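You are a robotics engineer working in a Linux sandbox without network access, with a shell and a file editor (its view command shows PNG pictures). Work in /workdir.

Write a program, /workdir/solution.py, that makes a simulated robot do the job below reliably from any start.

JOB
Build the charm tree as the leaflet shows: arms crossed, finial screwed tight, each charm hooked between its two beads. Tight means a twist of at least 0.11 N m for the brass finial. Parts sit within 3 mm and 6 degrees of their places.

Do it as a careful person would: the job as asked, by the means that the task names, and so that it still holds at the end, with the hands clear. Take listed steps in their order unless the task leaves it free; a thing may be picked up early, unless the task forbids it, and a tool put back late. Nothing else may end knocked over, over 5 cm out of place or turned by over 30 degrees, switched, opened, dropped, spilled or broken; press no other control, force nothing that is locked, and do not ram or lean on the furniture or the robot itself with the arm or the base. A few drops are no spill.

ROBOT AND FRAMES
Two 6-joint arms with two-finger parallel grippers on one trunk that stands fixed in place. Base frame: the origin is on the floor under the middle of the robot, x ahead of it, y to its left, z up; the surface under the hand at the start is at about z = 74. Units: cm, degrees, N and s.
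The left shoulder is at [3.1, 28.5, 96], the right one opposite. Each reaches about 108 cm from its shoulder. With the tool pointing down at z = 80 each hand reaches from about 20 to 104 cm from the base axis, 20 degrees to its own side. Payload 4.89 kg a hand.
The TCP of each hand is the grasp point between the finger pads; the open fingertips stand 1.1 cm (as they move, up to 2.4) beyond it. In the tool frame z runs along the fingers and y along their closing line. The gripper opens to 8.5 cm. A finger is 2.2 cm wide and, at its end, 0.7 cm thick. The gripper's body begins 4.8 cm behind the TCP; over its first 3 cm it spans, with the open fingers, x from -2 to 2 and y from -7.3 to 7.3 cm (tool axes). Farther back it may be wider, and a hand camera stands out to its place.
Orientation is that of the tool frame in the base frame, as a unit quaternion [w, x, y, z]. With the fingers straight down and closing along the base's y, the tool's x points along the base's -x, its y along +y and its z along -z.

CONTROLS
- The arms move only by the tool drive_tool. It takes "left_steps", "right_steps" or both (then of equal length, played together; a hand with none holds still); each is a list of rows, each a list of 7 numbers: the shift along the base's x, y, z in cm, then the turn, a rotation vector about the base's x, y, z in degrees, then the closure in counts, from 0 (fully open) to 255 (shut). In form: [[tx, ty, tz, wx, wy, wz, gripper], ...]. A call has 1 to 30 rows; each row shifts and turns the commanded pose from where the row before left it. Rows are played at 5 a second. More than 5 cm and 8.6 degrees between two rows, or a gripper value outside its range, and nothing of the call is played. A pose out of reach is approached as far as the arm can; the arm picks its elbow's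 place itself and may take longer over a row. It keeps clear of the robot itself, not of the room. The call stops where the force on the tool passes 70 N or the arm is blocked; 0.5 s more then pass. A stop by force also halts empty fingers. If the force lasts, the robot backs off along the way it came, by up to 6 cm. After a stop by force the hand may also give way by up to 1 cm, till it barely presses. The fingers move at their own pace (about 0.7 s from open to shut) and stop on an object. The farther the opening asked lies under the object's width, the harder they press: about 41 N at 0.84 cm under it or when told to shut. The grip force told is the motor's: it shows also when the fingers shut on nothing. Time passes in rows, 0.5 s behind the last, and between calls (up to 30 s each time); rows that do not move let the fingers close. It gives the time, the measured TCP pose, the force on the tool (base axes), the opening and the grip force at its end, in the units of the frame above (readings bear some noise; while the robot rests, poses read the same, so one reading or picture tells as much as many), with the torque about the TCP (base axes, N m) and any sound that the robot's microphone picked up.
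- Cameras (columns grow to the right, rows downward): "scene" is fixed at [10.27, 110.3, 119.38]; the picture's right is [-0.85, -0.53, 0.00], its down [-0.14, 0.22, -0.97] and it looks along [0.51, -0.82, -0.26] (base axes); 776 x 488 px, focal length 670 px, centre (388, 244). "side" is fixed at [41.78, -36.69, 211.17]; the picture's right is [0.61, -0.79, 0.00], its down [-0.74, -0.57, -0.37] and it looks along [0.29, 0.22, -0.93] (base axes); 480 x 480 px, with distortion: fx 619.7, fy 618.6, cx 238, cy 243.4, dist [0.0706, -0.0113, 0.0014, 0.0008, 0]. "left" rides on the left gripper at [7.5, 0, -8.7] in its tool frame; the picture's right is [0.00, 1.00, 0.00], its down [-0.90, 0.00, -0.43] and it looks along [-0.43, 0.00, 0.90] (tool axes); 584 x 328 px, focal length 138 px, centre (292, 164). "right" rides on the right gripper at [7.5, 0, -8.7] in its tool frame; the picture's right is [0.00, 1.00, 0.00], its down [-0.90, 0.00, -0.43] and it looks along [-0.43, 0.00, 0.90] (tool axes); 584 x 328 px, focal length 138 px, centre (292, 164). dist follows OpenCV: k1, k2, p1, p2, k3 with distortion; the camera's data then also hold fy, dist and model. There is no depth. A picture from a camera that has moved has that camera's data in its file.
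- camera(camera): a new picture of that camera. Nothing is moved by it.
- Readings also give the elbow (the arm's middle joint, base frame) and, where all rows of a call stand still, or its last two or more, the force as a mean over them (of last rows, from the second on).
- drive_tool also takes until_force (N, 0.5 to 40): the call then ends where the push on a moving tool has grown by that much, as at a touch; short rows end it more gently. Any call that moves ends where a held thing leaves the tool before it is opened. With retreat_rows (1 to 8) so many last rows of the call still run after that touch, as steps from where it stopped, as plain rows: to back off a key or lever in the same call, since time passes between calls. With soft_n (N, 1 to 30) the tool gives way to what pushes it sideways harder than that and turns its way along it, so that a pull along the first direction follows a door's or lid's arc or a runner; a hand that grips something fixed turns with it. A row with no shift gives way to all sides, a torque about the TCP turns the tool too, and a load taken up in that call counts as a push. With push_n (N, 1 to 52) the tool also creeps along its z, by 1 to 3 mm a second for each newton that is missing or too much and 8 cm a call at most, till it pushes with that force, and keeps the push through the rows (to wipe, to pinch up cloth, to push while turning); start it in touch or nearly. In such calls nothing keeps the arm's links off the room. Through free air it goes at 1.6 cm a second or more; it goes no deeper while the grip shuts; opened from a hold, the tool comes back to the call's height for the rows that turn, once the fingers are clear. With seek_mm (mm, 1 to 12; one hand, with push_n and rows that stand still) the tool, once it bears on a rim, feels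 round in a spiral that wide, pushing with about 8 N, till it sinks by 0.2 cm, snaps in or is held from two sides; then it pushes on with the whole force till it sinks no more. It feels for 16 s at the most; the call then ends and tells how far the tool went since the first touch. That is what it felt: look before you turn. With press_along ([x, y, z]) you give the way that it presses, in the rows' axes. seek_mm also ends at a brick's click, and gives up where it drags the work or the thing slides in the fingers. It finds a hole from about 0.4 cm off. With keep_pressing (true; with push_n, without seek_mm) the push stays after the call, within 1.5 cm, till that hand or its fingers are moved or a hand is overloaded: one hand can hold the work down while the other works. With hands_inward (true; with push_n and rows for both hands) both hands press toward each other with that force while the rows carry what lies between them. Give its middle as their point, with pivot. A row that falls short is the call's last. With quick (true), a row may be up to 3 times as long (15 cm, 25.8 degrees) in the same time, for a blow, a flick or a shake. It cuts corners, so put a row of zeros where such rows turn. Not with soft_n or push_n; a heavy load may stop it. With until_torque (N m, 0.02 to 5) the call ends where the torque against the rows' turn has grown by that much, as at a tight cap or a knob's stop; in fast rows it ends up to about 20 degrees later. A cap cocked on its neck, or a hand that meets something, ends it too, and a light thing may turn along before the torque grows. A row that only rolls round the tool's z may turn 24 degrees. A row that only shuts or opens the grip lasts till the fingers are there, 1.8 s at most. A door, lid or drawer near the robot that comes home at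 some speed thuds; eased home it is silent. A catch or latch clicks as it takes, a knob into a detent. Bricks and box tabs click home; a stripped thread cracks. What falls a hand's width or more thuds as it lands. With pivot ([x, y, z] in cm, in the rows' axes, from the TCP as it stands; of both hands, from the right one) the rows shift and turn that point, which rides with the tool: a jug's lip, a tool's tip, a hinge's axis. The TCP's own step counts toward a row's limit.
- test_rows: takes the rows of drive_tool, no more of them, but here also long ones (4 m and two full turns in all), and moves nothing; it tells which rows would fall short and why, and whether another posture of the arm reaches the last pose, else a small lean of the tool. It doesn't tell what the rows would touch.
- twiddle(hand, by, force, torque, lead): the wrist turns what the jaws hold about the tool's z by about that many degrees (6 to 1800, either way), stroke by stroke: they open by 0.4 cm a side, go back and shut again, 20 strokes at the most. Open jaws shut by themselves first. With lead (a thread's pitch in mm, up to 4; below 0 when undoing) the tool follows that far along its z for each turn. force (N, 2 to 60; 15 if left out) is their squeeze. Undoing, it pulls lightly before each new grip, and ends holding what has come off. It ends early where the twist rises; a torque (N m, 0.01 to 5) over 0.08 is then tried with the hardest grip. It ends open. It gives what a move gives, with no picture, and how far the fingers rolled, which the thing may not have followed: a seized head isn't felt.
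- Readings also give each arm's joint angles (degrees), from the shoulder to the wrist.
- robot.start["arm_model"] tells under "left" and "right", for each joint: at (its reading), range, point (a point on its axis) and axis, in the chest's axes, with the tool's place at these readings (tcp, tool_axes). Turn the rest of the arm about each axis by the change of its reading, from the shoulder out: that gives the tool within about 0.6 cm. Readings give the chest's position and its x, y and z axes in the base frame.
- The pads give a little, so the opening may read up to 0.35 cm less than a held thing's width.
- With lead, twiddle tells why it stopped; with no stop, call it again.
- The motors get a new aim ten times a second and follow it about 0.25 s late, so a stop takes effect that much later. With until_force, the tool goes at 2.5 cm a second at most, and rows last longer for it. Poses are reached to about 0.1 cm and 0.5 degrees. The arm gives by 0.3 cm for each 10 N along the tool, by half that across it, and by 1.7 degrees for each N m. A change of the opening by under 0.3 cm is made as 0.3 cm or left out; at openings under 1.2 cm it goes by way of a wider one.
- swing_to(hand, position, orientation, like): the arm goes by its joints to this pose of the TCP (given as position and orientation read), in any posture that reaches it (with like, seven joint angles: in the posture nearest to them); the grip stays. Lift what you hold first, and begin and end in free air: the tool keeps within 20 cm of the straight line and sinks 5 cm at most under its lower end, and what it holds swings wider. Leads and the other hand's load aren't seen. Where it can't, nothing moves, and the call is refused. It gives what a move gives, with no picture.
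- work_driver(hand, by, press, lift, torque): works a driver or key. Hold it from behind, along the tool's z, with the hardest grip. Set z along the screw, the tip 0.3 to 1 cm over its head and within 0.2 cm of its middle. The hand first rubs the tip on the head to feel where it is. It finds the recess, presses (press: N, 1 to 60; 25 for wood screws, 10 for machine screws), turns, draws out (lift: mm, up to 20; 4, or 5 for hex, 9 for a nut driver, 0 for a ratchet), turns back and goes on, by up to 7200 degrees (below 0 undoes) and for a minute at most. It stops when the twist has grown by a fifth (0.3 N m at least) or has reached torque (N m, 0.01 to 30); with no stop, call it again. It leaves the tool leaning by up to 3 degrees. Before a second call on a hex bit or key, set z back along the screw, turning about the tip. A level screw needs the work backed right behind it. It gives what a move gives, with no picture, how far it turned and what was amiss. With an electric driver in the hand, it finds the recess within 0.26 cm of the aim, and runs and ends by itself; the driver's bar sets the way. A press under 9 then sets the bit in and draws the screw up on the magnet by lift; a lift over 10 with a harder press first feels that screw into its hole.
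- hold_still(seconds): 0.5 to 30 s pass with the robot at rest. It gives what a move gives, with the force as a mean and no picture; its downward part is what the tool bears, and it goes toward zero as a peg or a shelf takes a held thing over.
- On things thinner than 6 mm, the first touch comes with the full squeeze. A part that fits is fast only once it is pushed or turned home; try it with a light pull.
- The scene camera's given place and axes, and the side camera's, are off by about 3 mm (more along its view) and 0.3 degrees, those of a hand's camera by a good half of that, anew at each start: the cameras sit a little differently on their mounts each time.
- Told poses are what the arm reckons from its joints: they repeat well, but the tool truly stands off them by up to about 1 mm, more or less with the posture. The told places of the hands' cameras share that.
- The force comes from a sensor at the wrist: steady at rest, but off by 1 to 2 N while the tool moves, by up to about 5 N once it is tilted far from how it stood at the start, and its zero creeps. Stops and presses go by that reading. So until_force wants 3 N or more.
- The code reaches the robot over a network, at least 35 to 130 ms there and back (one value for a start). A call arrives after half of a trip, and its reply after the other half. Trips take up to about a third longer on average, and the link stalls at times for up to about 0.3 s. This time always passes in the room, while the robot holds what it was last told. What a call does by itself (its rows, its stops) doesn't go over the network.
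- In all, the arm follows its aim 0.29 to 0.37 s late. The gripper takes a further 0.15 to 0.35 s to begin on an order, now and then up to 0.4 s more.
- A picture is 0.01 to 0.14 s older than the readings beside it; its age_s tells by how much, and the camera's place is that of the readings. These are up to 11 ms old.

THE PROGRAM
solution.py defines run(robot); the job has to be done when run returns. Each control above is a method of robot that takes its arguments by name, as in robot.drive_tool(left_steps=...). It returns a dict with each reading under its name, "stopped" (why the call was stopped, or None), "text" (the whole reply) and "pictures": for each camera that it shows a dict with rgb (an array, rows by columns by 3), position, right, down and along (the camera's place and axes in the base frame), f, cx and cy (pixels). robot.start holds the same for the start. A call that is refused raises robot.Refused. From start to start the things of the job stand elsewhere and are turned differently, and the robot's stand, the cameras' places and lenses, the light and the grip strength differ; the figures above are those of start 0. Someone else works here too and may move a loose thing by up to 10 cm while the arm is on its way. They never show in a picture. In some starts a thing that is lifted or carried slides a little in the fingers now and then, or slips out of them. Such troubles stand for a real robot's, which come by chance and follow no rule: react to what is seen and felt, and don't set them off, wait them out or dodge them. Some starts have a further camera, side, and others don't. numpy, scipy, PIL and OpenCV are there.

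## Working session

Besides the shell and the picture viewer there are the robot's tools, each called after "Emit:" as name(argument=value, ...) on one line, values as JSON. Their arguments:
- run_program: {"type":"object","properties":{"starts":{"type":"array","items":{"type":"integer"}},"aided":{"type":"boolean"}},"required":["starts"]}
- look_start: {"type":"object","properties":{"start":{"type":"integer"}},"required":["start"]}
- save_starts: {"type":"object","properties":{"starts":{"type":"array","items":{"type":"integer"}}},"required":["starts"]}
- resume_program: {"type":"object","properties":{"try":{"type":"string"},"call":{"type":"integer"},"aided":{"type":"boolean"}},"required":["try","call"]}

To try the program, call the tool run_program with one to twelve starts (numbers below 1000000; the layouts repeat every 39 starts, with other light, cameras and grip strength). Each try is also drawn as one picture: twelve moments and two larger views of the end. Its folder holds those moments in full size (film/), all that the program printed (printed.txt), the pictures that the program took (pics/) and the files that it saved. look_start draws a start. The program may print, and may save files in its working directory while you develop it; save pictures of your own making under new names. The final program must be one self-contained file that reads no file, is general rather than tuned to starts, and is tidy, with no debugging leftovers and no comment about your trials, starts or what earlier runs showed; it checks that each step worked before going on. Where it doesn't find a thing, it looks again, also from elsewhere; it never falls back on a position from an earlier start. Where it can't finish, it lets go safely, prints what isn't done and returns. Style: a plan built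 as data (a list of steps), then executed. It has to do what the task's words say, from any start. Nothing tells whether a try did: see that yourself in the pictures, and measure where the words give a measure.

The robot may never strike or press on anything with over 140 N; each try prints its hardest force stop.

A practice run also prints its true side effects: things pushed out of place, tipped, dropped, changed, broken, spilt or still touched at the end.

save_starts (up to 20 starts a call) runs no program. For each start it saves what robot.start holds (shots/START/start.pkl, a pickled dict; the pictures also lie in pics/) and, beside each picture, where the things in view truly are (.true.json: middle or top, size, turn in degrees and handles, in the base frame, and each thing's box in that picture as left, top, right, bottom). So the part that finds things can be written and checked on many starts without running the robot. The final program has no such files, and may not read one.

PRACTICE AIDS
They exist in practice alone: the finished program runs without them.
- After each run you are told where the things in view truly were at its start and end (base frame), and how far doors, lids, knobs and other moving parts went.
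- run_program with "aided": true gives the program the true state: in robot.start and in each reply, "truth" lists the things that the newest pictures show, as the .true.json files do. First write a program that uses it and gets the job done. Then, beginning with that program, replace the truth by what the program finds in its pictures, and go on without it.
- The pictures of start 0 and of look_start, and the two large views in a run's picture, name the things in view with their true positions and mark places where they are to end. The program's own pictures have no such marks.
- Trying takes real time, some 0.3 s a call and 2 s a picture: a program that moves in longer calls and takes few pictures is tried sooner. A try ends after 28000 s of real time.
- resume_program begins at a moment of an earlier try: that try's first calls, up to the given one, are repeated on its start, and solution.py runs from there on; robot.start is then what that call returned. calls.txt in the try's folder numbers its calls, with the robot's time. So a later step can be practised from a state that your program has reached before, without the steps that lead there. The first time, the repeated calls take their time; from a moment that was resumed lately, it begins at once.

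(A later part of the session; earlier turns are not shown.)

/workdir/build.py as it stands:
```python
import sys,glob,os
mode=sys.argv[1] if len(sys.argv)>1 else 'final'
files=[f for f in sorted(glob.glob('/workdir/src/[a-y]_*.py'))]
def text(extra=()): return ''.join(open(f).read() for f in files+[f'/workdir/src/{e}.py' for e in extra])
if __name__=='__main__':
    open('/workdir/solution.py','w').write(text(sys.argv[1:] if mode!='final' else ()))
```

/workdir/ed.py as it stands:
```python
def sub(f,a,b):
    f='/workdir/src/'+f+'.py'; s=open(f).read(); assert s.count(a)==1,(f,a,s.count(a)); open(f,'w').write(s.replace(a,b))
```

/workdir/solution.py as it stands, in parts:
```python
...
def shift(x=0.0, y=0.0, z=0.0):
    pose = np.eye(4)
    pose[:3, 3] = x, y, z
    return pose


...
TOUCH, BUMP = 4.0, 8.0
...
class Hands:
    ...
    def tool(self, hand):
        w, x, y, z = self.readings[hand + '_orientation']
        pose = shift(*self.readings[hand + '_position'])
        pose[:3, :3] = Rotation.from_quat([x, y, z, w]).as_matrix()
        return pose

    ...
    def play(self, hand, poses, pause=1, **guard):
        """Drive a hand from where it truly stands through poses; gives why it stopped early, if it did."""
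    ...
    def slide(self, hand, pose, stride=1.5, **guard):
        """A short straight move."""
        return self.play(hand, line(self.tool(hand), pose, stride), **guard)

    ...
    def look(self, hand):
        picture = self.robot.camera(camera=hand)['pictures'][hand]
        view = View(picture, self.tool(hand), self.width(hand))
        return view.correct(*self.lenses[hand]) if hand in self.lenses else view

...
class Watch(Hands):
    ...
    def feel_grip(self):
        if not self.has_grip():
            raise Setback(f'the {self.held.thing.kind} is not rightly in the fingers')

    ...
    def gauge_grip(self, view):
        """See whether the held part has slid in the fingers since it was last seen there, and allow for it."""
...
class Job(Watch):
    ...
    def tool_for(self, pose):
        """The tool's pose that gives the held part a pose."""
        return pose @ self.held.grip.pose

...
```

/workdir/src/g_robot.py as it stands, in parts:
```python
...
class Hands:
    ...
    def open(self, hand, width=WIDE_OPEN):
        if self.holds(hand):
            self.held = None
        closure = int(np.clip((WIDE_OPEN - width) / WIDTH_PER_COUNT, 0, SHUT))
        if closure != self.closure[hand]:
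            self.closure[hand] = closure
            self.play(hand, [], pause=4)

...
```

```bash
cd /workdir; sed -n '/== STEP mast/,/== STEP lower/p' runs/019_start189/log.txt | cut -c1-190 | head -150
```

```text
  81.2 c033 == STEP mast real 283
  81.2 c033   choose ['mast'] {} left cost 2.0 lean 0 tilt 50 1.1s
  86.8 c036 look v013 left take-new (98.3 18.3 90.4) tilt 50
  86.8 c036   locate 1 moved (0.12 -0.04 0.00) mast err (0.15 -0.04 0.05) yaw 0.1 lean 0.0/0 match 0.81
  91.3 c039 look v014 left take-new (103.0 17.1 86.5) tilt 50
  91.3 c039   locate 1 moved (-0.08 0.01 0.00) mast err (0.07 -0.03 0.05) yaw 0.1 lean 0.0/0 match 0.70
  93.5 c041 look v015 left take-new (103.0 17.1 86.5) tilt 50
  93.5 c041   seen (0.01 -0.03 0.15 0.09 -0.52 -0.10) match 0.77 mast err (-0.03 -0.03 -0.05) yaw 0.1 lean 0.0/0
  95.7 c043 look v016 left take-new (103.0 17.1 89.7) tilt 50
  95.7 c043   seen (0.00 0.00 0.00 0.00 0.00 0.00) match 0.94 mast err (0.05 0.00 0.03) yaw -0.1 lean 0.2/0
  95.7 c043   gauge (0.00 0.00 0.00) turn 0.0 before mast err (0.05 0.00 0.03) yaw -0.1 lean 0.2/0 after mast err (0.05 0.00 0.03) yaw -0.1 lean 0.2/0
  95.7 c043   took mast left 2.02 F (-1.4 -1.4 0.6)
  95.7 c043   choose ['mast'] {} left cost 1.6 lean 0 tilt 50 0.7s
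 100.0 c045 look v017 left build_in-put_on (67.6 4.5 93.8) tilt 50
 100.0 c045   seen (0.00 0.00 0.00 0.00 0.00 0.00) match 0.80 mast err (0.03 -0.00 0.03) yaw 0.3 lean 0.3/1
 100.0 c045   gauge (0.00 0.00 0.00) turn -0.0 before mast err (0.03 -0.00 0.03) yaw 0.3 lean 0.3/1 after mast err (0.03 -0.00 0.03) yaw 0.3 lean 0.3/1
 100.0 c045   locate 1 moved (0.07 -0.00 0.00) foot err (0.05 0.07 0.00) yaw -0.1 lean 0.0/0 match 0.61
 101.6 c047 look v018 left build_in-put_on (67.7 4.7 90.6) tilt 50
 101.6 c047   seen (0.00 0.00 0.00 0.00 0.00 0.00) match 0.89 mast err (0.09 0.05 0.01) yaw -0.3 lean 0.2/0
 101.6 c047   gauge (0.00 0.00 0.00) turn 0.0 before mast err (0.09 0.05 0.01) yaw -0.3 lean 0.2/0 after mast err (0.09 0.05 0.01) yaw -0.3 lean 0.2/0
 101.6 c047   locate 1 moved (0.02 0.00 0.00) foot err (0.07 0.08 0.00) yaw 0.1 lean 0.1/0 match 0.65
 108.0 c051   stop: stopped in row 11 (left hand): FORCE | [] ('(-1.6 -0.8 0.5)', '(67.95 4.55 77.42)', 2.02)
 112.0 c054   stop: stopped in row 6 (left hand): FORCE | [] ('(-0.4 -0.8 0.5)', '(67.89 4.55 77.43)', 2.02)
 116.0 c057   stop: stopped in row 6 (left hand): FORCE | [] ('(-1.9 -0.2 1.0)', '(67.99 4.58 77.50)', 2.02)
 120.1 c060   stop: stopped in row 7 (left hand): FORCE | [] ('(-1.2 -0.8 0.0)', '(67.89 4.53 77.42)', 2.02)
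 124.1 c063   stop: stopped in row 6 (left hand): FORCE | [] ('(-1.1 -1.3 2.1)', '(67.87 4.75 77.61)', 2.02)
 128.2 c066   stop: stopped in row 7 (left hand): FORCE | [] ('(-2.3 -0.5 1.5)', '(68.06 4.44 77.54)', 2.02)
 132.1 c069   stop: stopped in row 6 (left hand): FORCE | [] ('(-1.2 -2.4 1.4)', '(68.04 4.66 77.54)', 2.02)
 136.2 c072   stop: stopped in row 7 (left hand): FORCE | [] ('(-0.4 -0.4 2.0)', '(67.72 4.47 77.60)', 2.02)
 140.5 c075   stop: stopped in row 8 (left hand): FORCE | [] ('(-0.7 -0.8 2.0)', '(67.67 4.69 77.60)', 2.02)
 144.8 c078   stop: stopped in row 7 (left hand): FORCE | [] ('(-1.6 -1.1 2.1)', '(68.29 4.46 77.60)', 2.02)
 148.9 c081   stop: stopped in row 7 (left hand): FORCE | [] ('(-0.3 -1.5 2.3)', '(68.20 4.81 77.60)', 2.02)
 153.3 c084   stop: stopped in row 7 (left hand): FORCE | [] ('(-1.8 -1.1 2.1)', '(67.67 4.47 77.58)', 2.02)
 157.8 c087   stop: stopped in row 8 (left hand): FORCE | [] ('(-0.8 -1.2 1.4)', '(68.30 4.63 77.61)', 2.02)
 162.3 c090   stop: stopped in row 8 (left hand): FORCE | [] ('(-0.6 -1.1 1.9)', '(67.95 4.26 77.61)', 2.02)
 166.6 c093   stop: stopped in row 7 (left hand): FORCE | [] ('(-0.4 -0.6 2.5)', '(67.98 4.90 77.58)', 2.02)
 171.1 c096   stop: stopped in row 7 (left hand): FORCE | [] ('(-0.9 -0.7 1.3)', '(67.81 4.28 77.59)', 2.02)
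 175.4 c099   stop: stopped in row 7 (left hand): FORCE | [] ('(-0.5 -0.6 1.9)', '(67.87 4.95 77.59)', 2.02)
 179.9 c102   stop: stopped in row 8 (left hand): FORCE | [] ('(-0.9 -0.7 2.1)', '(68.12 4.20 77.61)', 2.02)
 184.4 c105   stop: stopped in row 7 (left hand): FORCE | [] ('(-0.8 -0.9 1.6)', '(68.08 4.90 77.59)', 2.02)
 188.8 c108   stop: stopped in row 8 (left hand): FORCE | [] ('(-0.6 -1.3 1.8)', '(67.57 4.46 77.61)', 2.02)
 193.0 c111   stop: stopped in row 7 (left hand): FORCE | [] ('(-1.2 -2.0 2.3)', '(67.59 4.61 77.59)', 2.02)
 197.8 c114   stop: stopped in row 8 (left hand): FORCE | [] ('(-0.6 -0.5 2.3)', '(68.41 4.44 77.57)', 2.02)
 201.9 c117   stop: stopped in row 7 (left hand): FORCE | [] ('(-0.9 -1.3 2.0)', '(68.36 4.61 77.59)', 2.02)
 206.6 c120   stop: stopped in row 8 (left hand): FORCE | [] ('(-1.2 -1.3 2.0)', '(67.47 4.59 77.59)', 2.02)
 211.2 c123   stop: stopped in row 7 (left hand): FORCE | [] ('(-1.4 -0.7 2.3)', '(68.45 4.64 77.60)', 2.02)
 215.7 c126   stop: stopped in row 7 (left hand): FORCE | [] ('(-1.0 -0.9 2.2)', '(67.61 4.16 77.60)', 2.02)
 220.0 c129   stop: stopped in row 7 (left hand): FORCE | [] ('(-0.4 -0.2 1.6)', '(67.72 4.82 77.61)', 2.02)
 221.5 c130   fitted False (-0.29 0.25 3.19) F (-1.2 -0.8 0.6)
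 222.7 c132 look v019 left build_in-put_on (67.7 4.6 93.7) tilt 50
 222.7 c132   seen (0.00 0.00 0.00 0.00 0.00 0.00) match 0.85 mast err (0.14 -0.01 0.03) yaw 0.2 lean 0.3/0
 222.7 c132   gauge (0.00 0.00 0.00) turn 0.0 before mast err (0.14 -0.01 0.03) yaw 0.2 lean 0.3/0 after mast err (0.14 -0.01 0.03) yaw 0.2 lean 0.3/0
 222.7 c132   locate 1 moved (-0.04 0.01 0.00) foot err (0.04 0.09 0.00) yaw 0.1 lean 0.1/0 match 0.65
 224.1 c134 look v020 left build_in-put_on (67.6 4.5 90.7) tilt 50
 224.1 c134   seen (0.00 0.00 0.00 0.00 0.00 0.00) match 0.76 mast err (0.08 0.01 -0.01) yaw 0.0 lean 0.2/0
 224.1 c134   gauge (-0.00 0.00 0.00) turn -0.0 before mast err (0.08 0.01 -0.01) yaw 0.0 lean 0.2/0 after mast err (0.08 0.01 -0.01) yaw 0.0 lean 0.2/0
 224.1 c134   locate 1 moved (0.03 0.02 0.00) foot err (0.06 0.11 0.00) yaw 0.1 lean 0.1/0 match 0.63
 230.4 c138   stop: stopped in row 10 (left hand): FORCE | [] ('(-0.5 -0.9 1.5)', '(67.90 4.73 77.60)', 2.02)
 234.7 c141   stop: stopped in row 8 (left hand): FORCE | [] ('(-0.3 -1.4 -0.2)', '(67.85 4.57 77.43)', 2.02)
 238.6 c144   stop: stopped in row 6 (left hand): FORCE | [] ('(-1.6 -1.2 2.3)', '(68.14 4.58 77.61)', 2.02)
 242.9 c147   stop: stopped in row 8 (left hand): FORCE | [] ('(-1.6 -1.0 0.9)', '(67.91 4.49 77.46)', 2.02)
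 246.9 c150   stop: stopped in row 6 (left hand): FORCE | [] ('(-0.7 -1.5 2.0)', '(67.78 4.78 77.62)', 2.02)
 251.1 c153   stop: stopped in row 7 (left hand): FORCE | [] ('(-1.6 -0.7 0.8)', '(68.01 4.46 77.52)', 2.02)
 254.8 c156   stop: stopped in row 5 (left hand): FORCE | [] ('(-0.9 -0.3 2.0)', '(67.94 4.78 77.61)', 2.02)
 259.2 c159   stop: stopped in row 8 (left hand): FORCE | [] ('(-0.2 -1.2 0.6)', '(67.86 4.48 77.48)', 2.02)
 263.2 c162   stop: stopped in row 6 (left hand): FORCE | [] ('(-0.7 -0.6 2.3)', '(67.71 4.79 77.59)', 2.02)
 267.5 c165   stop: stopped in row 7 (left hand): FORCE | [] ('(-2.1 -1.1 2.8)', '(68.25 4.42 77.60)', 2.02)
 271.7 c168   stop: stopped in row 8 (left hand): FORCE | [] ('(-1.2 -1.4 1.9)', '(68.19 4.80 77.59)', 2.02)
 276.1 c171   stop: stopped in row 7 (left hand): FORCE | [] ('(-0.7 -1.3 2.2)', '(67.58 4.63 77.61)', 2.02)
 280.5 c174   stop: stopped in row 7 (left hand): FORCE | [] ('(-1.9 -2.0 2.5)', '(68.38 4.56 77.60)', 2.02)
 285.0 c177   stop: stopped in row 8 (left hand): FORCE | [] ('(-1.0 -0.8 1.0)', '(67.93 4.46 77.52)', 2.02)
 289.2 c180   stop: stopped in row 6 (left hand): FORCE | [] ('(-0.7 -0.3 2.0)', '(67.93 4.94 77.60)', 2.02)
 293.5 c183   stop: stopped in row 7 (left hand): FORCE | [] ('(-1.3 -0.9 2.3)', '(67.80 4.17 77.62)', 2.02)
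 297.9 c186   stop: stopped in row 7 (left hand): FORCE | [] ('(-0.6 -1.3 2.6)', '(67.81 4.95 77.60)', 2.02)
 302.1 c189   stop: stopped in row 6 (left hand): FORCE | [] ('(-0.3 -0.2 2.3)', '(68.06 4.28 77.59)', 2.02)
 306.4 c192   stop: stopped in row 7 (left hand): FORCE | [] ('(-0.4 -1.0 1.7)', '(68.20 4.96 77.60)', 2.02)
 310.8 c195   stop: stopped in row 7 (left hand): FORCE | [] ('(-0.2 -1.6 2.6)', '(67.50 4.53 77.61)', 2.02)
 315.1 c198   stop: stopped in row 8 (left hand): FORCE | [] ('(-0.6 -1.8 1.7)', '(67.61 4.73 77.59)', 2.02)
 319.6 c201   stop: stopped in row 7 (left hand): FORCE | [] ('(-0.6 -0.8 2.1)', '(68.34 4.50 77.60)', 2.02)
 323.8 c204   stop: stopped in row 7 (left hand): FORCE | [] ('(-0.7 -0.9 2.0)', '(68.50 4.66 77.60)', 2.02)
 328.3 c207   stop: stopped in row 7 (left hand): FORCE | [] ('(-0.5 -1.7 2.2)', '(67.48 4.65 77.61)', 2.02)
 333.0 c210   stop: stopped in row 8 (left hand): FORCE | [] ('(-1.3 -1.5 2.1)', '(68.44 4.54 77.61)', 2.02)
 337.5 c213   stop: stopped in row 7 (left hand): FORCE | [] ('(-1.2 -0.9 2.0)', '(67.63 4.38 77.62)', 2.02)
 342.0 c216   stop: stopped in row 8 (left hand): FORCE | [] ('(-1.1 -1.5 2.1)', '(67.69 4.93 77.61)', 2.02)
 343.5 c217   fitted False (-0.27 0.34 3.17) F (-0.7 -0.6 0.5)
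 343.5 c217 !! FAILED mast the mast does not go on
 344.8 c218   choose ['mast'] {} left cost 5.6 lean 0 tilt 50 0.4s
 350.0 c220 look v021 left set_down-new (76.8 31.8 78.3) tilt 40
 350.0 c220   seen (0.00 0.00 0.00 0.00 0.00 0.00) match 0.90 mast err (-0.01 0.05 -0.06) yaw 0.1 lean 89.8/90
 350.0 c220   gauge (0.00 0.00 0.00) turn -0.0 before mast err (-0.01 0.05 -0.06) yaw 0.1 lean 89.8/90 after mast err (-0.01 0.05 -0.06) yaw 0.1 lean 89.8/90
 359.7 c225 look v022 left set_down-new (76.8 35.6 81.1) tilt 40
 359.7 c225   locate 1 moved (-0.20 -0.02 0.00) mast err (-0.02 -0.08 0.00) yaw -0.1 lean 90.0/90 match 0.86
 359.7 c225   set down
 368.6 c229 look v023 right look_around-survey (71.0 -24.0 110.0) tilt 0
 371.1 c231 look v024 right look_around-survey (91.0 -16.0 108.0) tilt 15
 380.0 c235 look v025 left look_around-survey (71.0 32.0 110.0) tilt 0
 382.4 c237 look v026 left look_around-survey (93.0 34.1 108.1) tilt 20
 384.8 c239 look v027 left look_around-survey (91.0 11.9 108.0) tilt 20
 387.2 c241 look v028 left look_around-survey (72.0 6.0 110.0) tilt 0
 394.4 c243 look v029 left look_around-survey (82.1 20.0 108.0) tilt 5
 397.2 c245 look v030 left look_around-survey (83.9 52.0 108.0) tilt 5
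 400.9 c247 look v031 left look_around-survey (63.0 18.0 108.0) tilt 10
 407.9 c250 look v032 right look_around-survey (78.0 -6.1 109.0) tilt 5
 411.2 c252 look v033 right look_around-survey (83.9 -42.0 108.0) tilt 5
 414.6 c254 look v034 right look_around-survey (63.0 -12.0 108.0) tilt 10
 423.1 c257 look v035 left study-new (79.3 30.8 80.5) tilt 25
 429.9 c259 look v036 left study-new (78.9 29.2 80.4) tilt 25
 442.9 c262 look v037 left study-new (78.0 33.1 80.5) tilt 25
 442.9 c262   study True loose (76.8 30.8 75.0) (76.8 30.8 75.0) mast err (-0.02 -0.05 0.00) yaw -0.2 lean 90.0/90 match 0.72
 442.9 c262 survey 16 things; tree 1 [] ['mast']
 442.9 c262 == STEP mast real 761
 442.9 c262   choose ['mast'] {} left cost 5.7 lean 90 tilt 75 0.3s
 456.8 c266 look v038 left take-new (76.8 31.4 82.6) tilt 15
 456.8 c266   locate 1 moved (0.05 -0.05 0.00) mast err (-0.00 -0.10 0.00) yaw 0.0 lean 90.0/90 match 0.83
 461.1 c269 look v039 left take-new (76.8 29.8 76.8) tilt 15
 461.1 c269   locate 1 moved (0.03 -0.04 0.00) mast err (0.04 -0.14 0.00) yaw -0.1 lean 90.0/90 match 0.80
 463.5 c271 look v040 left take-new (76.8 29.8 76.8) tilt 15
 463.5 c271   seen (0.03 -0.05 0.11 0.04 0.08 -0.19) match 0.82 mast err (-0.06 -0.14 0.00) yaw -0.1 lean 90.0/90
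 465.7 c273 look v041 left take-new (76.8 29.9 80.0) tilt 15
 465.7 c273   seen (0.00 0.00 0.00 0.00 0.00 0.00) match 0.93 mast err (0.03 -0.08 0.01) yaw 41.8 lean 89.7/90
 465.7 c273   gauge (0.00 0.00 0.00) turn -0.0 before mast err (0.03 -0.08 0.01) yaw 41.8 lean 89.7/90 after mast err (0.03 -0.08 0.01) yaw 41.8 lean 89.7/90
 465.7 c273   took mast left 2.02 F (-1.2 0.4 -0.2)
 465.7 c273   choose ['mast'] {} left cost 1.5 lean 90 tilt 75 0.2s
 471.0 c275 look v042 left build_in-put_on (66.1 4.6 91.9) tilt 75
 471.0 c275   seen (0.00 0.00 0.00 0.00 0.00 0.00) match 0.81 mast err (-0.01 0.03 -0.04) yaw 0.8 lean 0.4/1
 471.0 c275   gauge (-0.00 0.00 0.00) turn -0.0 before mast err (-0.01 0.03 -0.04) yaw 0.8 lean 0.4/1 after mast err (-0.01 0.03 -0.04) yaw 0.8 lean 0.4/1
 471.0 c275   locate 1 moved (-0.15 -0.09 0.00) foot err (-0.18 0.07 0.00) yaw 0.0 lean 0.1/0 match 0.58
 472.5 c277 look v043 left build_in-put_on (65.9 4.5 88.8) tilt 75
 472.5 c277   seen (0.00 0.00 0.00 0.00 0.00 0.00) match 0.79 mast err (-0.03 -0.05 -0.10) yaw 0.3 lean 0.3/0
 472.5 c277   gauge (0.00 0.00 0.00) turn -0.0 before mast err (-0.03 -0.05 -0.10) yaw 0.3 lean 0.3/0 after mast err (-0.03 -0.05 -0.10) yaw 0.3 lean 0.3/0
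 472.5 c277   locate 1 moved (0.37 -0.00 0.00) foot err (0.19 0.07 0.00) yaw 0.0 lean 0.2/0 match 0.46
 478.7 c281   stop: stopped in row 10 (left hand): FORCE | [] ('(0.0 -2.1 3.3)', '(68.12 4.52 77.55)', 2.02)
 485.3 c284   stop: stopped in row 19 (left hand): FORCE | [] ('(0.2 -1.4 2.7)', '(67.91 4.55 75.66)', 2.02)
 485.3 c284   fitted True (-0.18 -0.02 -0.04) F (0.2 -1.4 2.7)
 490.7 c287 look v044 left build_in-put_on (60.2 4.5 87.2) tilt 75
 490.7 c287   locate 1 moved (0.02 -0.02 -0.09) mast err (0.19 0.03 -0.04) yaw 0.0 lean 0.2/0 match 0.78
 490.7 c287 == STEP lower arm real 806
```

```bash
cd /workdir; sed -n '/== STEP mast/,/== STEP lower/p' runs/019_start170/log.txt | cut -c1-190 | head -80; for d in runs/019_*; do echo -n "$d: "; awk '/== STEP/{if(n)printf "%s:%d ",n,c; n=$5$6; c=0} /stop: FORCE/{c++} END{print ""}' $d/log.txt | cut -c1-120; done
```

```text
  80.3 c033 == STEP mast real 230
  80.3 c033   choose ['mast'] {} left cost 1.7 lean 0 tilt 50 1.0s
  86.1 c036 look v013 left take-new (88.2 38.0 90.4) tilt 50
  86.1 c036   locate 1 moved (-0.12 0.05 0.00) mast err (-0.01 0.03 0.05) yaw -0.0 lean 0.0/0 match 0.79
  90.7 c039 look v014 left take-new (92.6 37.0 86.5) tilt 50
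  90.7 c039   locate 1 moved (-0.00 -0.00 0.00) mast err (-0.01 0.02 0.05) yaw -0.0 lean 0.0/0 match 0.74
  92.9 c041 look v015 left take-new (92.6 37.0 86.5) tilt 50
  92.9 c041   seen (0.01 0.11 0.05 -0.15 -0.14 0.35) match 0.70 mast err (-0.01 0.02 -0.05) yaw -0.0 lean 0.0/0
  95.2 c043 look v016 left take-new (92.6 37.0 89.7) tilt 50
  95.2 c043   seen (0.00 0.00 0.00 0.00 0.00 0.00) match 0.79 mast err (0.01 -0.00 0.00) yaw 0.3 lean 0.3/0
  95.2 c043   gauge (0.00 0.00 0.00) turn 0.0 before mast err (0.01 -0.00 0.00) yaw 0.3 lean 0.3/0 after mast err (0.01 -0.00 0.00) yaw 0.3 lean 0.3/0
  95.2 c043   took mast left 2.01 F (-0.8 0.9 2.9)
  95.2 c043   choose ['mast'] {} left cost 1.3 lean 0 tilt 50 0.7s
  99.1 c045 look v017 left build_in-put_on (72.8 7.8 93.6) tilt 50
  99.1 c045   seen (0.00 0.00 0.00 0.00 0.00 0.00) match 0.82 mast err (-0.01 -0.00 -0.01) yaw 0.1 lean 0.2/1
  99.1 c045   gauge (0.00 0.00 0.00) turn 0.0 before mast err (-0.01 -0.00 -0.01) yaw 0.1 lean 0.2/1 after mast err (-0.01 -0.00 -0.01) yaw 0.1 lean 0.2/1
  99.1 c045   locate 1 moved (0.07 -0.03 0.00) foot err (0.18 0.01 0.00) yaw 0.1 lean 0.0/0 match 0.57
 100.9 c047 look v018 left build_in-put_on (72.8 7.7 90.7) tilt 50
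 100.9 c047   seen (0.00 0.00 0.00 0.00 0.00 0.00) match 0.81 mast err (0.02 -0.02 0.07) yaw 0.0 lean 0.2/0
 100.9 c047   gauge (0.00 0.00 0.00) turn 0.0 before mast err (0.02 -0.02 0.07) yaw 0.0 lean 0.2/0 after mast err (0.02 -0.02 0.07) yaw 0.0 lean 0.2/0
 100.9 c047   locate 1 moved (-0.02 -0.00 0.00) foot err (0.16 0.01 0.00) yaw 0.1 lean 0.0/0 match 0.58
 107.3 c051   stop: stopped in row 9 (left hand): FORCE | [] ('(-0.8 1.6 2.7)', '(73.09 7.47 77.55)', 2.01)
 111.3 c054   stop: stopped in row 6 (left hand): FORCE | [] ('(0.6 1.0 3.8)', '(72.95 7.69 77.62)', 2.01)
 115.6 c057   stop: stopped in row 7 (left hand): FORCE | [] ('(0.0 0.9 4.1)', '(73.23 7.34 77.64)', 2.01)
 120.0 c060   stop: stopped in row 8 (left hand): FORCE | [] ('(0.0 1.9 2.0)', '(72.93 7.46 77.48)', 2.01)
 123.9 c063   stop: stopped in row 6 (left hand): FORCE | [] ('(-0.2 1.3 4.1)', '(73.13 7.72 77.64)', 2.01)
 128.4 c066   stop: stopped in row 9 (left hand): FORCE | [] ('(0.3 0.9 2.6)', '(72.94 7.41 77.50)', 2.01)
 132.4 c069   stop: stopped in row 6 (left hand): FORCE | [] ('(0.2 1.1 4.4)', '(73.20 7.54 77.65)', 2.01)
 137.1 c072   stop: stopped in row 8 (left hand): FORCE | [] ('(0.4 1.3 2.5)', '(72.91 7.48 77.48)', 2.01)
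 141.1 c075   stop: stopped in row 6 (left hand): FORCE | [] ('(0.4 1.5 3.4)', '(72.94 7.76 77.64)', 2.01)
 145.6 c078   stop: stopped in row 8 (left hand): FORCE | [] ('(0.2 1.3 4.0)', '(73.08 7.18 77.62)', 2.01)
 149.9 c081   stop: stopped in row 7 (left hand): FORCE | [] ('(0.3 1.5 3.8)', '(73.32 7.50 77.64)', 2.01)
 154.7 c084   stop: stopped in row 8 (left hand): FORCE | [] ('(-0.3 0.5 3.8)', '(72.93 7.56 77.54)', 2.01)
 159.0 c087   stop: stopped in row 7 (left hand): FORCE | [] ('(0.2 1.0 3.9)', '(73.28 7.22 77.63)', 2.01)
 163.5 c090   stop: stopped in row 7 (left hand): FORCE | [] ('(0.1 1.3 3.6)', '(72.86 7.29 77.64)', 2.01)
 168.0 c093   stop: stopped in row 7 (left hand): FORCE | [] ('(0.2 1.3 4.3)', '(73.28 7.66 77.63)', 2.01)
 172.7 c096   stop: stopped in row 9 (left hand): FORCE | [] ('(0.7 1.9 1.9)', '(72.87 7.46 77.50)', 2.01)
 176.9 c099   stop: stopped in row 6 (left hand): FORCE | [] ('(0.1 1.2 3.7)', '(73.16 7.77 77.64)', 2.01)
 181.4 c102   stop: stopped in row 7 (left hand): FORCE | [] ('(0.5 1.4 3.8)', '(73.03 7.20 77.62)', 2.01)
 185.8 c105   stop: stopped in row 7 (left hand): FORCE | [] ('(0.4 1.2 4.1)', '(73.39 7.55 77.64)', 2.01)
 190.4 c108   stop: stopped in row 8 (left hand): FORCE | [] ('(0.7 1.4 3.7)', '(72.60 7.66 77.64)', 2.01)
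 194.6 c111   stop: stopped in row 7 (left hand): FORCE | [] ('(0.3 1.2 3.7)', '(72.89 7.92 77.63)', 2.01)
 199.2 c114   stop: stopped in row 7 (left hand): FORCE | [] ('(0.1 1.4 3.9)', '(73.26 7.11 77.66)', 2.01)
 203.4 c117   stop: stopped in row 7 (left hand): FORCE | [] ('(0.3 1.4 4.1)', '(73.47 7.49 77.65)', 2.01)
 208.1 c120   stop: stopped in row 8 (left hand): FORCE | [] ('(0.2 1.0 3.2)', '(72.62 7.81 77.64)', 2.01)
 212.8 c123   stop: stopped in row 7 (left hand): FORCE | [] ('(0.3 1.4 3.8)', '(73.51 7.18 77.64)', 2.01)
 217.5 c126   stop: stopped in row 8 (left hand): FORCE | [] ('(0.0 1.1 3.8)', '(72.59 7.52 77.63)', 2.01)
 221.9 c129   stop: stopped in row 7 (left hand): FORCE | [] ('(0.1 1.1 3.6)', '(73.13 7.91 77.65)', 2.01)
 223.5 c130   fitted False (0.13 0.42 3.17) F (-0.3 1.4 2.2)
 224.7 c132 look v019 left build_in-put_on (72.8 7.7 93.7) tilt 50
 224.7 c132   seen (0.00 0.00 0.00 0.00 0.00 0.00) match 0.83 mast err (0.01 0.02 0.10) yaw -0.2 lean 0.4/1
 224.7 c132   gauge (0.00 0.00 0.00) turn -0.0 before mast err (0.01 0.02 0.10) yaw -0.2 lean 0.4/1 after mast err (0.01 0.02 0.10) yaw -0.2 lean 0.4/1
 224.7 c132   locate 1 moved (0.00 0.00 0.00) foot err (0.17 0.01 0.00) yaw 0.1 lean 0.0/0 match 0.59
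 226.4 c134 look v020 left build_in-put_on (72.9 7.8 90.6) tilt 50
 226.4 c134   seen (0.00 0.00 0.00 0.00 0.00 0.00) match 0.87 mast err (-0.01 -0.05 0.01) yaw 0.3 lean 0.2/0
 226.4 c134   gauge (0.00 -0.00 0.00) turn 0.0 before mast err (-0.01 -0.05 0.01) yaw 0.3 lean 0.2/0 after mast err (-0.01 -0.05 0.01) yaw 0.3 lean 0.2/0
 226.4 c134   locate 1 moved (-0.01 0.00 0.00) foot err (0.16 0.01 0.00) yaw 0.2 lean 0.0/0 match 0.61
 233.2 c138   stop: stopped in row 11 (left hand): FORCE | [] ('(-0.6 1.7 2.5)', '(72.98 7.48 77.48)', 2.01)
 237.4 c141   stop: stopped in row 7 (left hand): FORCE | [] ('(0.1 0.7 1.9)', '(72.93 7.53 77.49)', 2.01)
 241.4 c144   stop: stopped in row 6 (left hand): FORCE | [] ('(0.2 1.7 3.7)', '(73.18 7.39 77.65)', 2.01)
 248.1 c147   stop: stopped in row 19 (left hand): FORCE | [] ('(0.2 0.9 3.9)', '(72.91 7.48 75.75)', 2.01)
 248.1 c147   fitted True (-0.14 -0.03 0.05) F (0.2 0.9 3.9)
 253.3 c150 look v021 left build_in-put_on (69.4 11.0 91.3) tilt 50
 253.3 c150   locate 1 moved (0.09 -0.17 -0.15) mast err (0.25 -0.16 -0.10) yaw 0.2 lean 0.0/0 match 0.83
 253.3 c150 == STEP lower arm real 513
runs/019_start141: footreal:0 mastreal:0 lowerarm:0 spacerreal:0 upperarm:0 upperarm:0 finialreal:0 finialtight:0 firstyellow:0 secondyello
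runs/019_start158: footreal:0 mastreal:0 lowerarm:0 spacerreal:0 upperarm:0 upperarm:0 finialreal:0 finialtight:0 firstyellow:0 secondyello
runs/019_start161: footreal:0 mastreal:0 lowerarm:0 spacerreal:0 upperarm:0 finialreal:0 finialtight:0 firstyellow:0 secondyellow:0 firstre
runs/019_start162: footreal:0 mastreal:0 lowerarm:0 spacerreal:0 upperarm:0 finialreal:0 finialtight:0 firstyellow:0 secondyellow:0 firstre
runs/019_start163: footreal:0 mastreal:0 lowerarm:0 spacerreal:0 upperarm:0 finialreal:0 finialtight:0 firstyellow:0 secondyellow:0 firstre
runs/019_start167: footreal:0 mastreal:0 lowerarm:0 spacerreal:0 upperarm:0 finialreal:0 finialtight:0 firstyellow:0 secondyellow:0 firstre
runs/019_start168: footreal:0 mastreal:0 lowerarm:0 spacerreal:0 upperarm:0 finialreal:0 finialtight:0 firstyellow:0 secondyellow:0 firstre
runs/019_start169: footreal:0 mastreal:0 lowerarm:0 spacerreal:0 upperarm:0 finialreal:0 finialtight:0 firstyellow:0 secondyellow:0 firstre
runs/019_start170: footreal:0 mastreal:0 lowerarm:0 spacerreal:0 upperarm:0 finialreal:0 finialtight:0 firstyellow:0 secondyellow:0 firstre
runs/019_start189: footreal:0 mastreal:0 mastreal:0 lowerarm:0 spacerreal:0 upperarm:0 upperarm:0 finialreal:0 finialtight:0 firstyellow:0 
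runs/019_start190: footreal:0 mastreal:0 lowerarm:0 spacerreal:0 upperarm:0 finialreal:0 finialreal:0 finialtight:0 firstyellow:0 secondyel
```

```bash
cd /workdir; cat > t_stops.py <<'E'
import re,sys,glob
for step in ('mast','lower arm','spacer','upper arm','finial real'):
    print('##',step)
    for d in sorted(sum([glob.glob(f'runs/{r}_*') for r in sys.argv[1:]],[])):
        cur=None; zs=[]
        for l in open(d+'/log.txt'):
            if '== STEP' in l: cur=l.split('== STEP ')[1]
            if cur and cur.startswith(step):
                m=re.search(r"FORCE \| \[\] \('\(([^)]*)\)', '\(([^)]*)\)'",l)
                if m: zs.append('%.2f/%.0f'%(float(m[2].split()[2]),10*float(m[1].split()[2])))
                if 'fitted' in l: zs.append('|')
        if len(zs)>(3 if 'finial' in step else 2): print(d[5:],' '.join(zs[:22]),len(zs))
E
python3 t_stops.py 015 016 017 018 019
```

```text
## mast
015_start1 77.49/6 77.45/5 77.59/16 75.72/18 | 5
015_start10 77.48/14 75.73/29 | 3
016_start18 80.25/23 75.70/22 | 3
016_start19 79.70/3 77.56/-10 77.57/-5 75.65/-4 | 5
016_start35 77.61/-6 75.71/-5 | 3
016_start36 77.59/-15 75.80/-1 | 3
017_start20 77.41/-7 77.60/-1 77.54/-11 77.49/-2 77.61/0 77.49/-6 77.59/-1 77.59/2 77.59/1 77.60/4 77.60/5 77.58/5 77.62/5 77.58/3 77.59/3 77.61/-2 77.61/0 77.54/3 77.57/4 77.60/4 77.59/6 77.59/2 30
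017_start23 77.53/0 77.53/-1 77.37/-16 77.35/-15 77.39/-20 75.65/-1 | 7
017_start25 77.56/-38 75.67/-34 | 3
017_start26 80.62/15 76.01/-8 | 3
017_start27 77.40/-7 77.41/-7 75.67/5 | 4
017_start37 81.28/17 77.36/-1 77.37/0 77.56/15 77.38/-1 77.41/11 77.54/16 77.55/14 77.35/-2 75.68/18 | 11
017_start38 79.28/38 77.49/35 77.60/38 77.46/30 77.60/42 77.61/39 77.60/38 75.71/41 | 9
018_start120 77.46/0 75.71/14 | 3
018_start121 77.35/-19 77.53/-6 75.66/-4 | 4
018_start138 77.47/2 75.70/13 | 3
018_start145 77.45/-18 75.69/-12 | 3
018_start148 77.49/3 75.75/14 | 3
018_start149 77.49/-11 75.77/3 | 3
019_start141 77.50/1 75.71/16 | 3
019_start158 77.55/3 77.54/-1 75.65/1 | 4
019_start169 77.52/37 77.46/18 77.65/39 77.44/15 77.66/33 77.58/26 77.64/37 75.76/41 | 9
019_start170 77.55/27 77.62/38 77.64/41 77.48/20 77.64/41 77.50/26 77.65/44 77.48/25 77.64/34 77.62/40 77.64/38 77.54/38 77.63/39 77.64/36 77.63/43 77.50/19 77.64/37 77.62/38 77.64/41 77.64/37 77.63/37 77.66/39 33
019_start189 77.42/5 77.43/5 77.50/10 77.42/0 77.61/21 77.54/15 77.54/14 77.60/20 77.60/20 77.60/21 77.60/23 77.58/21 77.61/14 77.61/19 77.58/25 77.59/13 77.59/19 77.61/21 77.59/16 77.61/18 77.59/23 77.57/23 59
019_start190 77.56/-11 77.57/-16 75.66/-13 | 4
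## lower arm
## spacer
016_start16 96.15/8 96.25/7 | 3
016_start19 74.09/-5 91.50/10 | 3
016_start35 96.29/2 96.31/9 | 3
016_start36 96.64/1 96.78/8 91.50/12 | 4
017_start38 96.64/4 96.64/-5 91.35/-2 | 4
018_start138 96.58/16 96.68/10 91.40/13 | 4
019_start162 96.53/5 96.66/1 96.50/5 96.63/-1 96.63/3 91.33/5 | 7
## upper arm
## finial real
017_start27 97.98/10 98.02/13 98.00/10 97.51/6 | 5
017_start38 97.90/2 98.03/-4 98.01/-7 97.51/-4 | 5
019_start162 98.01/5 97.99/10 97.46/7 | 4
019_start170 97.85/-2 98.03/-8 98.02/1 97.52/-3 | 5
019_start189 98.20/17 98.00/12 97.51/13 | 4
```

```bash
cd /workdir; cat > /tmp/p.py <<'E'
from ed import sub
sub('h_job','''    def touch_down(self, goal, way, nudge, height):
        """Lower the held part from a height beside a goal, slowly where it may touch; gives the height reached."""
        hand, thing, *_ = self.held
        _, mouth, end = (offset[2, 3] for offset in way)
        aside = self.tool_for(goal)[:3, 1]
        x, y, _ = nudge @ np.array([np.cross(aside, (0, 0, 1)), aside])
        self.slide(hand, shift(z=max(goal[2, 3] + height - thing.pose[2, 3], 0)) @ self.tool(hand), 0.3, pause=0)
        self.slide(hand, self.tool_for(shift(x, y, height) @ goal), 0.4)
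        poses = []
        while height > end - 0.35:
            height -= 0.35 if end + 0.9 < height < mouth - 0.5 else 0.12
            poses.append(self.tool_for(shift(x, y, height) @ goal))
        self.play(hand, poses, until_force=TOUCH)
        self.feel_grip()
        return thing.pose[2, 3] - goal[2, 3]
''','''    def lower(self, pose, goal, way):
        """Lower the held part from a pose, slowly where it may touch; gives the height reached over a goal."""
        hand, thing, *_ = self.held
        _, mouth, end = (offset[2, 3] for offset in way)
        poses = []
        while (height := pose[2, 3] - goal[2, 3]) > end - 0.35:
            pose = shift(z=-0.35 if end + 0.9 < height < mouth - 0.5 else -0.12) @ pose
            poses.append(self.tool_for(pose))
        self.play(hand, poses, until_force=TOUCH)
        self.feel_grip()
        return thing.pose[2, 3] - goal[2, 3]

    def touch_down(self, goal, way, nudge, height):
        """Bring the held part to a height, a nudge beside a goal, and lower it from there."""
        hand, thing, *_ = self.held
        aside = self.tool_for(goal)[:3, 1]
        x, y, _ = nudge @ np.array([np.cross(aside, (0, 0, 1)), aside])
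        self.slide(hand, shift(z=max(goal[2, 3] + height - thing.pose[2, 3], 0)) @ self.tool(hand), 0.3, pause=0)
        self.slide(hand, self.tool_for(shift(x, y, height) @ goal), 0.4)
        return self.lower(shift(x, y, height) @ goal, goal, way)
''')
sub('h_job','''        Where it stands on a rim, it is lifted and tried a little to one side. Where the way from the rim
        down is too short to be judged by eye, the rim's height is felt first.
        """
        hand = self.held.hand
        clear, mouth, end = (offset[2, 3] for offset in way)
        height = clear - 0.5
''','''        Stopped under the rim, it has only grazed it and goes on. Stopped on the rim, it is lifted and tried
        a little to one side. Where the way down is too short to be judged by eye, the rim's height is felt first.
        """
        hand, thing, *_ = self.held
        clear, mouth, end = (offset[2, 3] for offset in way)
        height, down = clear - 0.5, end + min(0.8, 0.6 * (mouth - end))
''')
sub('h_job','''            reached = self.touch_down(goal, way, nudge, height)
            if reached > end + 0.8 and abs(reached - mouth) > 0.35:
                with suppress(Setback):
                    self.gauge_grip(self.look(hand))
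                reached = self.held.thing.pose[2, 3] - goal[2, 3]
            if reached < end + min(0.8, 0.6 * (mouth - end)):
                return True
''','''            reached = self.touch_down(goal, way, nudge, height)
            if down < reached < mouth - 0.04:
                reached = self.lower(thing.pose, goal, way)
            if reached > end + 0.8 and abs(reached - mouth) > 0.35:
                with suppress(Setback):
                    self.gauge_grip(self.look(hand))
                reached = thing.pose[2, 3] - goal[2, 3]
            if reached < down:
                return True
''')
E
PYTHONPATH=. python3 /tmp/p.py; python3 build.py z_rec; python3 -c "import ast;ast.parse(open('solution.py').read())"; grep -c " OK " v/sim_*.txt; grep -v " OK .*]  *$" v/sim_*.txt | head
```

```text
v/sim_a.txt:24
v/sim_b.txt:25
```

Emit:
run_program(starts=[189,170,162,169], aided=true)

```text
start 189: the program ran to its end; ended at 854 s after 329 calls; force stops 0; side effects: none; picture: runs/020_start189/film.png
truly, at the start (base frame, cm): round black foot middle [76.8, 4.0, 75.8], turned 70.0 degrees; red mast middle [103.1, 17.0, 85.8], turned -105.0 degrees; beaded arm middle [70.1, 34.2, 74.7], turned -86.0 degrees; beaded arm middle [84.6, 29.5, 74.7], turned -70.0 degrees; red spacer middle [93.5, 34.5, 76.0], turned -78.0 degrees; yellow pouch charm middle [77.8, -16.4, 79.9], turned -60.0 degrees; yellow pouch charm middle [75.7, -26.8, 79.9], turned -60.0 degrees; red ball charm middle [65.6, -23.4, 79.9], turned -60.0 degrees; red ball charm middle [83.8, -12.9, 79.9], turned -60.0 degrees; green pouch charm middle [81.8, -23.3, 79.9], turned -60.0 degrees; green pouch charm middle [71.7, -19.9, 79.9], turned -60.0 degrees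; blue ball charm middle [69.6, -30.3, 79.9], turned -60.0 degrees; blue ball charm middle [87.8, -19.8, 79.9], turned -60.0 degrees; brass finial middle [98.3, 26.4, 75.7], turned -13.0 degrees; charm block middle [76.7, -21.6, 75.5], turned -60.0 degrees
truly, at the end (base frame, cm): round black foot middle [67.9, 4.5, 75.8], turned 90.0 degrees; red mast middle [67.9, 4.5, 86.8], turned -90.0 degrees; beaded arm middle [68.0, 4.5, 96.2], turned -90.0 degrees; beaded arm middle [67.9, 4.5, 90.8], turned 180.0 degrees; red spacer middle [68.0, 4.5, 93.5], turned -109.0 degrees; yellow pouch charm middle [62.3, 4.6, 85.9], turned 90.0 degrees; yellow pouch charm middle [73.6, 4.7, 85.9], turned 90.0 degrees; red ball charm middle [79.3, 4.6, 85.9], turned 89.0 degrees; red ball charm middle [56.8, 4.5, 85.9], turned 90.0 degrees; green pouch charm middle [68.1, 10.1, 91.3], turned 0.0 degrees; green pouch charm middle [68.0, -1.1, 91.3], turned 1.0 degrees; blue ball charm middle [67.8, -6.7, 91.3], turned 0.0 degrees; blue ball charm middle [68.1, 15.7, 91.3], turned 0.0 degrees; brass finial middle [67.9, 4.5, 98.6], turned -154.0 degrees
The charm tree is built.

start 170: the program ran to its end; ended at 865 s after 321 calls; force stops 0; side effects: none; picture: runs/020_start170/film.png
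truly, at the start (base frame, cm): round black foot middle [76.1, 9.1, 75.8], turned 91.0 degrees; red mast middle [92.9, 36.9, 85.8], turned -103.0 degrees; beaded arm middle [72.2, 41.4, 74.7], turned -106.0 degrees; beaded arm middle [83.6, 42.3, 74.7], turned -80.0 degrees; red spacer middle [99.4, 16.9, 76.0], turned 16.0 degrees; yellow pouch charm middle [83.0, -8.9, 79.9], turned -93.0 degrees; yellow pouch charm middle [75.6, -16.5, 79.9], turned -93.0 degrees; red ball charm middle [69.0, -8.2, 79.9], turned -93.0 degrees; red ball charm middle [90.0, -9.2, 79.9], turned -93.0 degrees; green pouch charm middle [82.6, -16.9, 79.9], turned -93.0 degrees; green pouch charm middle [76.0, -8.5, 79.9], turned -93.0 degrees; blue ball charm middle [68.6, -16.2, 79.9], turned -93.0 degrees; blue ball charm middle [89.6, -17.2, 79.9], turned -93.0 degrees; brass finial middle [104.5, 38.3, 75.7], turned -113.0 degrees; charm block middle [79.3, -12.7, 75.5], turned -93.0 degrees; mast block middle [92.9, 36.9, 75.3], turned -103.0 degrees
truly, at the end (base frame, cm): round black foot middle [73.4, 7.6, 75.8], turned 135.0 degrees; red mast middle [73.4, 7.6, 86.8], turned -135.0 degrees; beaded arm middle [73.4, 7.6, 96.2], turned -46.0 degrees; beaded arm middle [73.4, 7.6, 90.8], turned -135.0 degrees; red spacer middle [73.4, 7.6, 93.5], turned -88.0 degrees; yellow pouch charm middle [69.3, 3.8, 85.9], turned 134.0 degrees; yellow pouch charm middle [77.4, 11.8, 85.9], turned 134.0 degrees; red ball charm middle [81.5, 15.7, 85.9], turned 134.0 degrees; red ball charm middle [65.4, -0.1, 85.9], turned 134.0 degrees; green pouch charm middle [77.5, 3.6, 91.3], turned 44.0 degrees; green pouch charm middle [69.7, 11.6, 91.3], turned 44.0 degrees; blue ball charm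 middle [81.3, -0.5, 91.3], turned 44.0 degrees; blue ball charm middle [65.7, 15.7, 91.3], turned 44.0 degrees; brass finial middle [73.4, 7.6, 98.6], turned 72.0 degrees
The charm tree is built.

start 162: the program ran to its end; ended at 854 s after 324 calls; force stops 0; side effects: none; picture: runs/020_start162/film.png
truly, at the start (base frame, cm): round black foot middle [77.7, 11.8, 75.8], turned -82.0 degrees; red mast middle [98.9, 23.5, 85.8], turned -112.0 degrees; beaded arm middle [80.8, 47.1, 74.7], turned -87.0 degrees; beaded arm middle [67.7, 38.8, 74.7], turned -77.0 degrees; red spacer middle [108.3, 38.6, 76.0], turned 30.0 degrees; yellow pouch charm middle [81.4, -4.9, 79.9], turned -60.0 degrees; yellow pouch charm middle [79.4, -15.3, 79.9], turned -60.0 degrees; red ball charm middle [69.3, -11.9, 79.9], turned -60.0 degrees; red ball charm middle [87.4, -1.3, 79.9], turned -60.0 degrees; green pouch charm middle [85.4, -11.8, 79.9], turned -60.0 degrees; green pouch charm middle [75.3, -8.4, 79.9], turned -60.0 degrees; blue ball charm middle [73.4, -18.8, 79.9], turned -60.0 degrees; blue ball charm middle [91.5, -8.2, 79.9], turned -60.0 degrees; brass finial middle [88.2, 35.2, 75.7], turned -66.0 degrees; charm block middle [80.4, -10.1, 75.5], turned -60.0 degrees
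truly, at the end (base frame, cm): round black foot middle [68.0, 9.0, 75.8], turned -90.0 degrees; red mast middle [68.0, 9.1, 86.8], turned -90.0 degrees; beaded arm middle [68.0, 9.0, 96.2], turned -91.0 degrees; beaded arm middle [68.0, 9.1, 90.8], turned 179.0 degrees; red spacer middle [68.0, 9.0, 93.5], turned -120.0 degrees; yellow pouch charm middle [73.6, 8.9, 85.9], turned 90.0 degrees; yellow pouch charm middle [62.5, 9.2, 85.9], turned 90.0 degrees; red ball charm middle [79.2, 9.1, 85.9], turned 89.0 degrees; red ball charm middle [56.9, 9.0, 85.9], turned 89.0 degrees; green pouch charm middle [68.0, 3.4, 91.3], turned -1.0 degrees; green pouch charm middle [67.9, 14.7, 91.3], turned 0.0 degrees; blue ball charm middle [67.8, -2.2, 91.3], turned -1.0 degrees; blue ball charm middle [68.2, 20.1, 91.3], turned -1.0 degrees; brass finial middle [68.0, 9.1, 98.6], turned -121.0 degrees
The charm tree is built.

start 169: the program ran to its end; ended at 949 s after 361 calls; force stops 0; side effects: none; picture: runs/020_start169/film.png
truly, at the start (base frame, cm): round black foot middle [82.9, -4.5, 75.8], turned -37.0 degrees; red mast middle [102.4, 14.6, 85.8], turned -73.0 degrees; beaded arm middle [73.5, 24.8, 74.7], turned -91.0 degrees; beaded arm middle [79.8, 25.1, 74.7], turned -87.0 degrees; red spacer middle [110.6, 23.9, 76.0], turned 37.0 degrees; yellow pouch charm middle [89.8, -25.2, 79.9], turned -86.0 degrees; yellow pouch charm middle [83.4, -33.6, 79.9], turned -86.0 degrees; red ball charm middle [75.8, -26.2, 79.9], turned -86.0 degrees; red ball charm middle [96.8, -24.6, 79.9], turned -86.0 degrees; green pouch charm middle [90.4, -33.1, 79.9], turned -86.0 degrees; green pouch charm middle [82.8, -25.7, 79.9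], turned -86.0 degrees; blue ball charm middle [76.4, -34.1, 79.9], turned -86.0 degrees; blue ball charm middle [97.3, -32.6, 79.9], turned -86.0 degrees; brass finial middle [93.4, 21.0, 75.7], turned -57.0 degrees; charm block middle [86.6, -29.4, 75.5], turned -86.0 degrees
truly, at the end (base frame, cm): round black foot middle [72.9, -4.6, 75.8], turned -45.0 degrees; red mast middle [72.9, -4.6, 86.8], turned -135.0 degrees; beaded arm middle [72.9, -4.6, 96.2], turned -135.0 degrees; beaded arm middle [72.9, -4.6, 90.8], turned -45.0 degrees; red spacer middle [72.9, -4.6, 93.5], turned -49.0 degrees; yellow pouch charm middle [68.8, -0.7, 85.9], turned -135.0 degrees; yellow pouch charm middle [76.9, -8.7, 85.9], turned -135.0 degrees; red ball charm middle [64.8, 3.3, 85.9], turned -135.0 degrees; red ball charm middle [81.0, -12.4, 85.9], turned 46.0 degrees; green pouch charm middle [76.8, -0.5, 91.3], turned 135.0 degrees; green pouch charm middle [68.8, -8.4, 91.3], turned 134.0 degrees; blue ball charm middle [64.9, -12.3, 91.3], turned 135.0 degrees; blue ball charm middle [80.9, 3.1, 91.3], turned -45.0 degrees; brass finial middle [72.9, -4.6, 98.6], turned 48.0 degrees
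finial: the finial has slipped out
The charm tree is built.
```

```bash
cd /workdir; python3 t_stops.py 020; for s in 189 170 162 169; do sed -n '/== STEP mast/,/== STEP lower/p' runs/020_start$s/log.txt | grep -E "stop:|fitted" | cut -c1-150; echo; done; grep -c " OK " v/sim_*.txt; grep -v " OK .*]  *$" v/sim_*.txt | head
```

```text
## mast
020_start162 77.46/22 75.70/35 | 3
020_start169 77.43/18 75.72/35 | 3
020_start189 77.73/9 77.70/5 77.86/15 75.95/23 | 5
## lower arm
## spacer
020_start162 96.58/3 96.57/3 96.64/5 96.63/5 96.57/5 91.38/4 | 7
020_start189 96.68/15 96.67/15 96.71/18 91.51/12 | 5
## upper arm
## finial real
020_start169 97.97/6 97.99/1 98.03/7 97.57/6 | 5
020_start170 97.87/-1 98.00/-2 98.01/-4 97.48/-4 | 5
 106.6 c051   stop: stopped in row 8 (left hand): FORCE | [] ('(-1.0 -1.0 0.9)', '(67.97 4.60 77.73)', 2.02)
 110.6 c054   stop: stopped in row 7 (left hand): FORCE | [] ('(-0.3 -1.2 0.5)', '(67.88 4.57 77.70)', 2.02)
 114.6 c057   stop: stopped in row 6 (left hand): FORCE | [] ('(-0.4 -0.8 1.5)', '(68.15 4.66 77.86)', 2.02)
 121.3 c060   stop: stopped in row 20 (left hand): FORCE | [] ('(-1.3 -1.3 2.3)', '(67.88 4.50 75.95)', 2.02)
 121.3 c060   fitted True (-0.16 -0.08 0.25) F (-1.3 -1.3 2.3)

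 111.9 c051   stop: stopped in row 22 (left hand): FORCE | [] ('(0.6 1.3 4.2)', '(73.43 7.46 75.72)', 2.01)
 111.9 c051   fitted True (-0.07 -0.08 0.02) F (0.6 1.3 4.2)

 107.8 c051   stop: stopped in row 10 (left hand): FORCE | [] ('(1.0 -0.9 2.2)', '(68.24 8.93 77.46)', 2.0)
 111.3 c052   stop: stopped in row 14 (left hand): FORCE | [] ('(0.8 -1.1 3.5)', '(68.21 8.98 75.70)', 2.0)
 111.3 c052   fitted True (0.04 -0.05 0.00) F (0.8 -1.1 3.5)

 122.0 c053   stop: stopped in row 11 (left hand): FORCE | [] ('(1.0 0.2 1.8)', '(73.10 -4.79 77.43)', 2.0)
 125.5 c054   stop: stopped in row 15 (left hand): FORCE | [] ('(0.9 0.9 3.5)', '(73.10 -4.75 75.72)', 2.0)
 125.5 c054   fitted True (0.02 -0.05 0.02) F (0.9 0.9 3.5)

v/sim_a.txt:36
v/sim_b.txt:36
```

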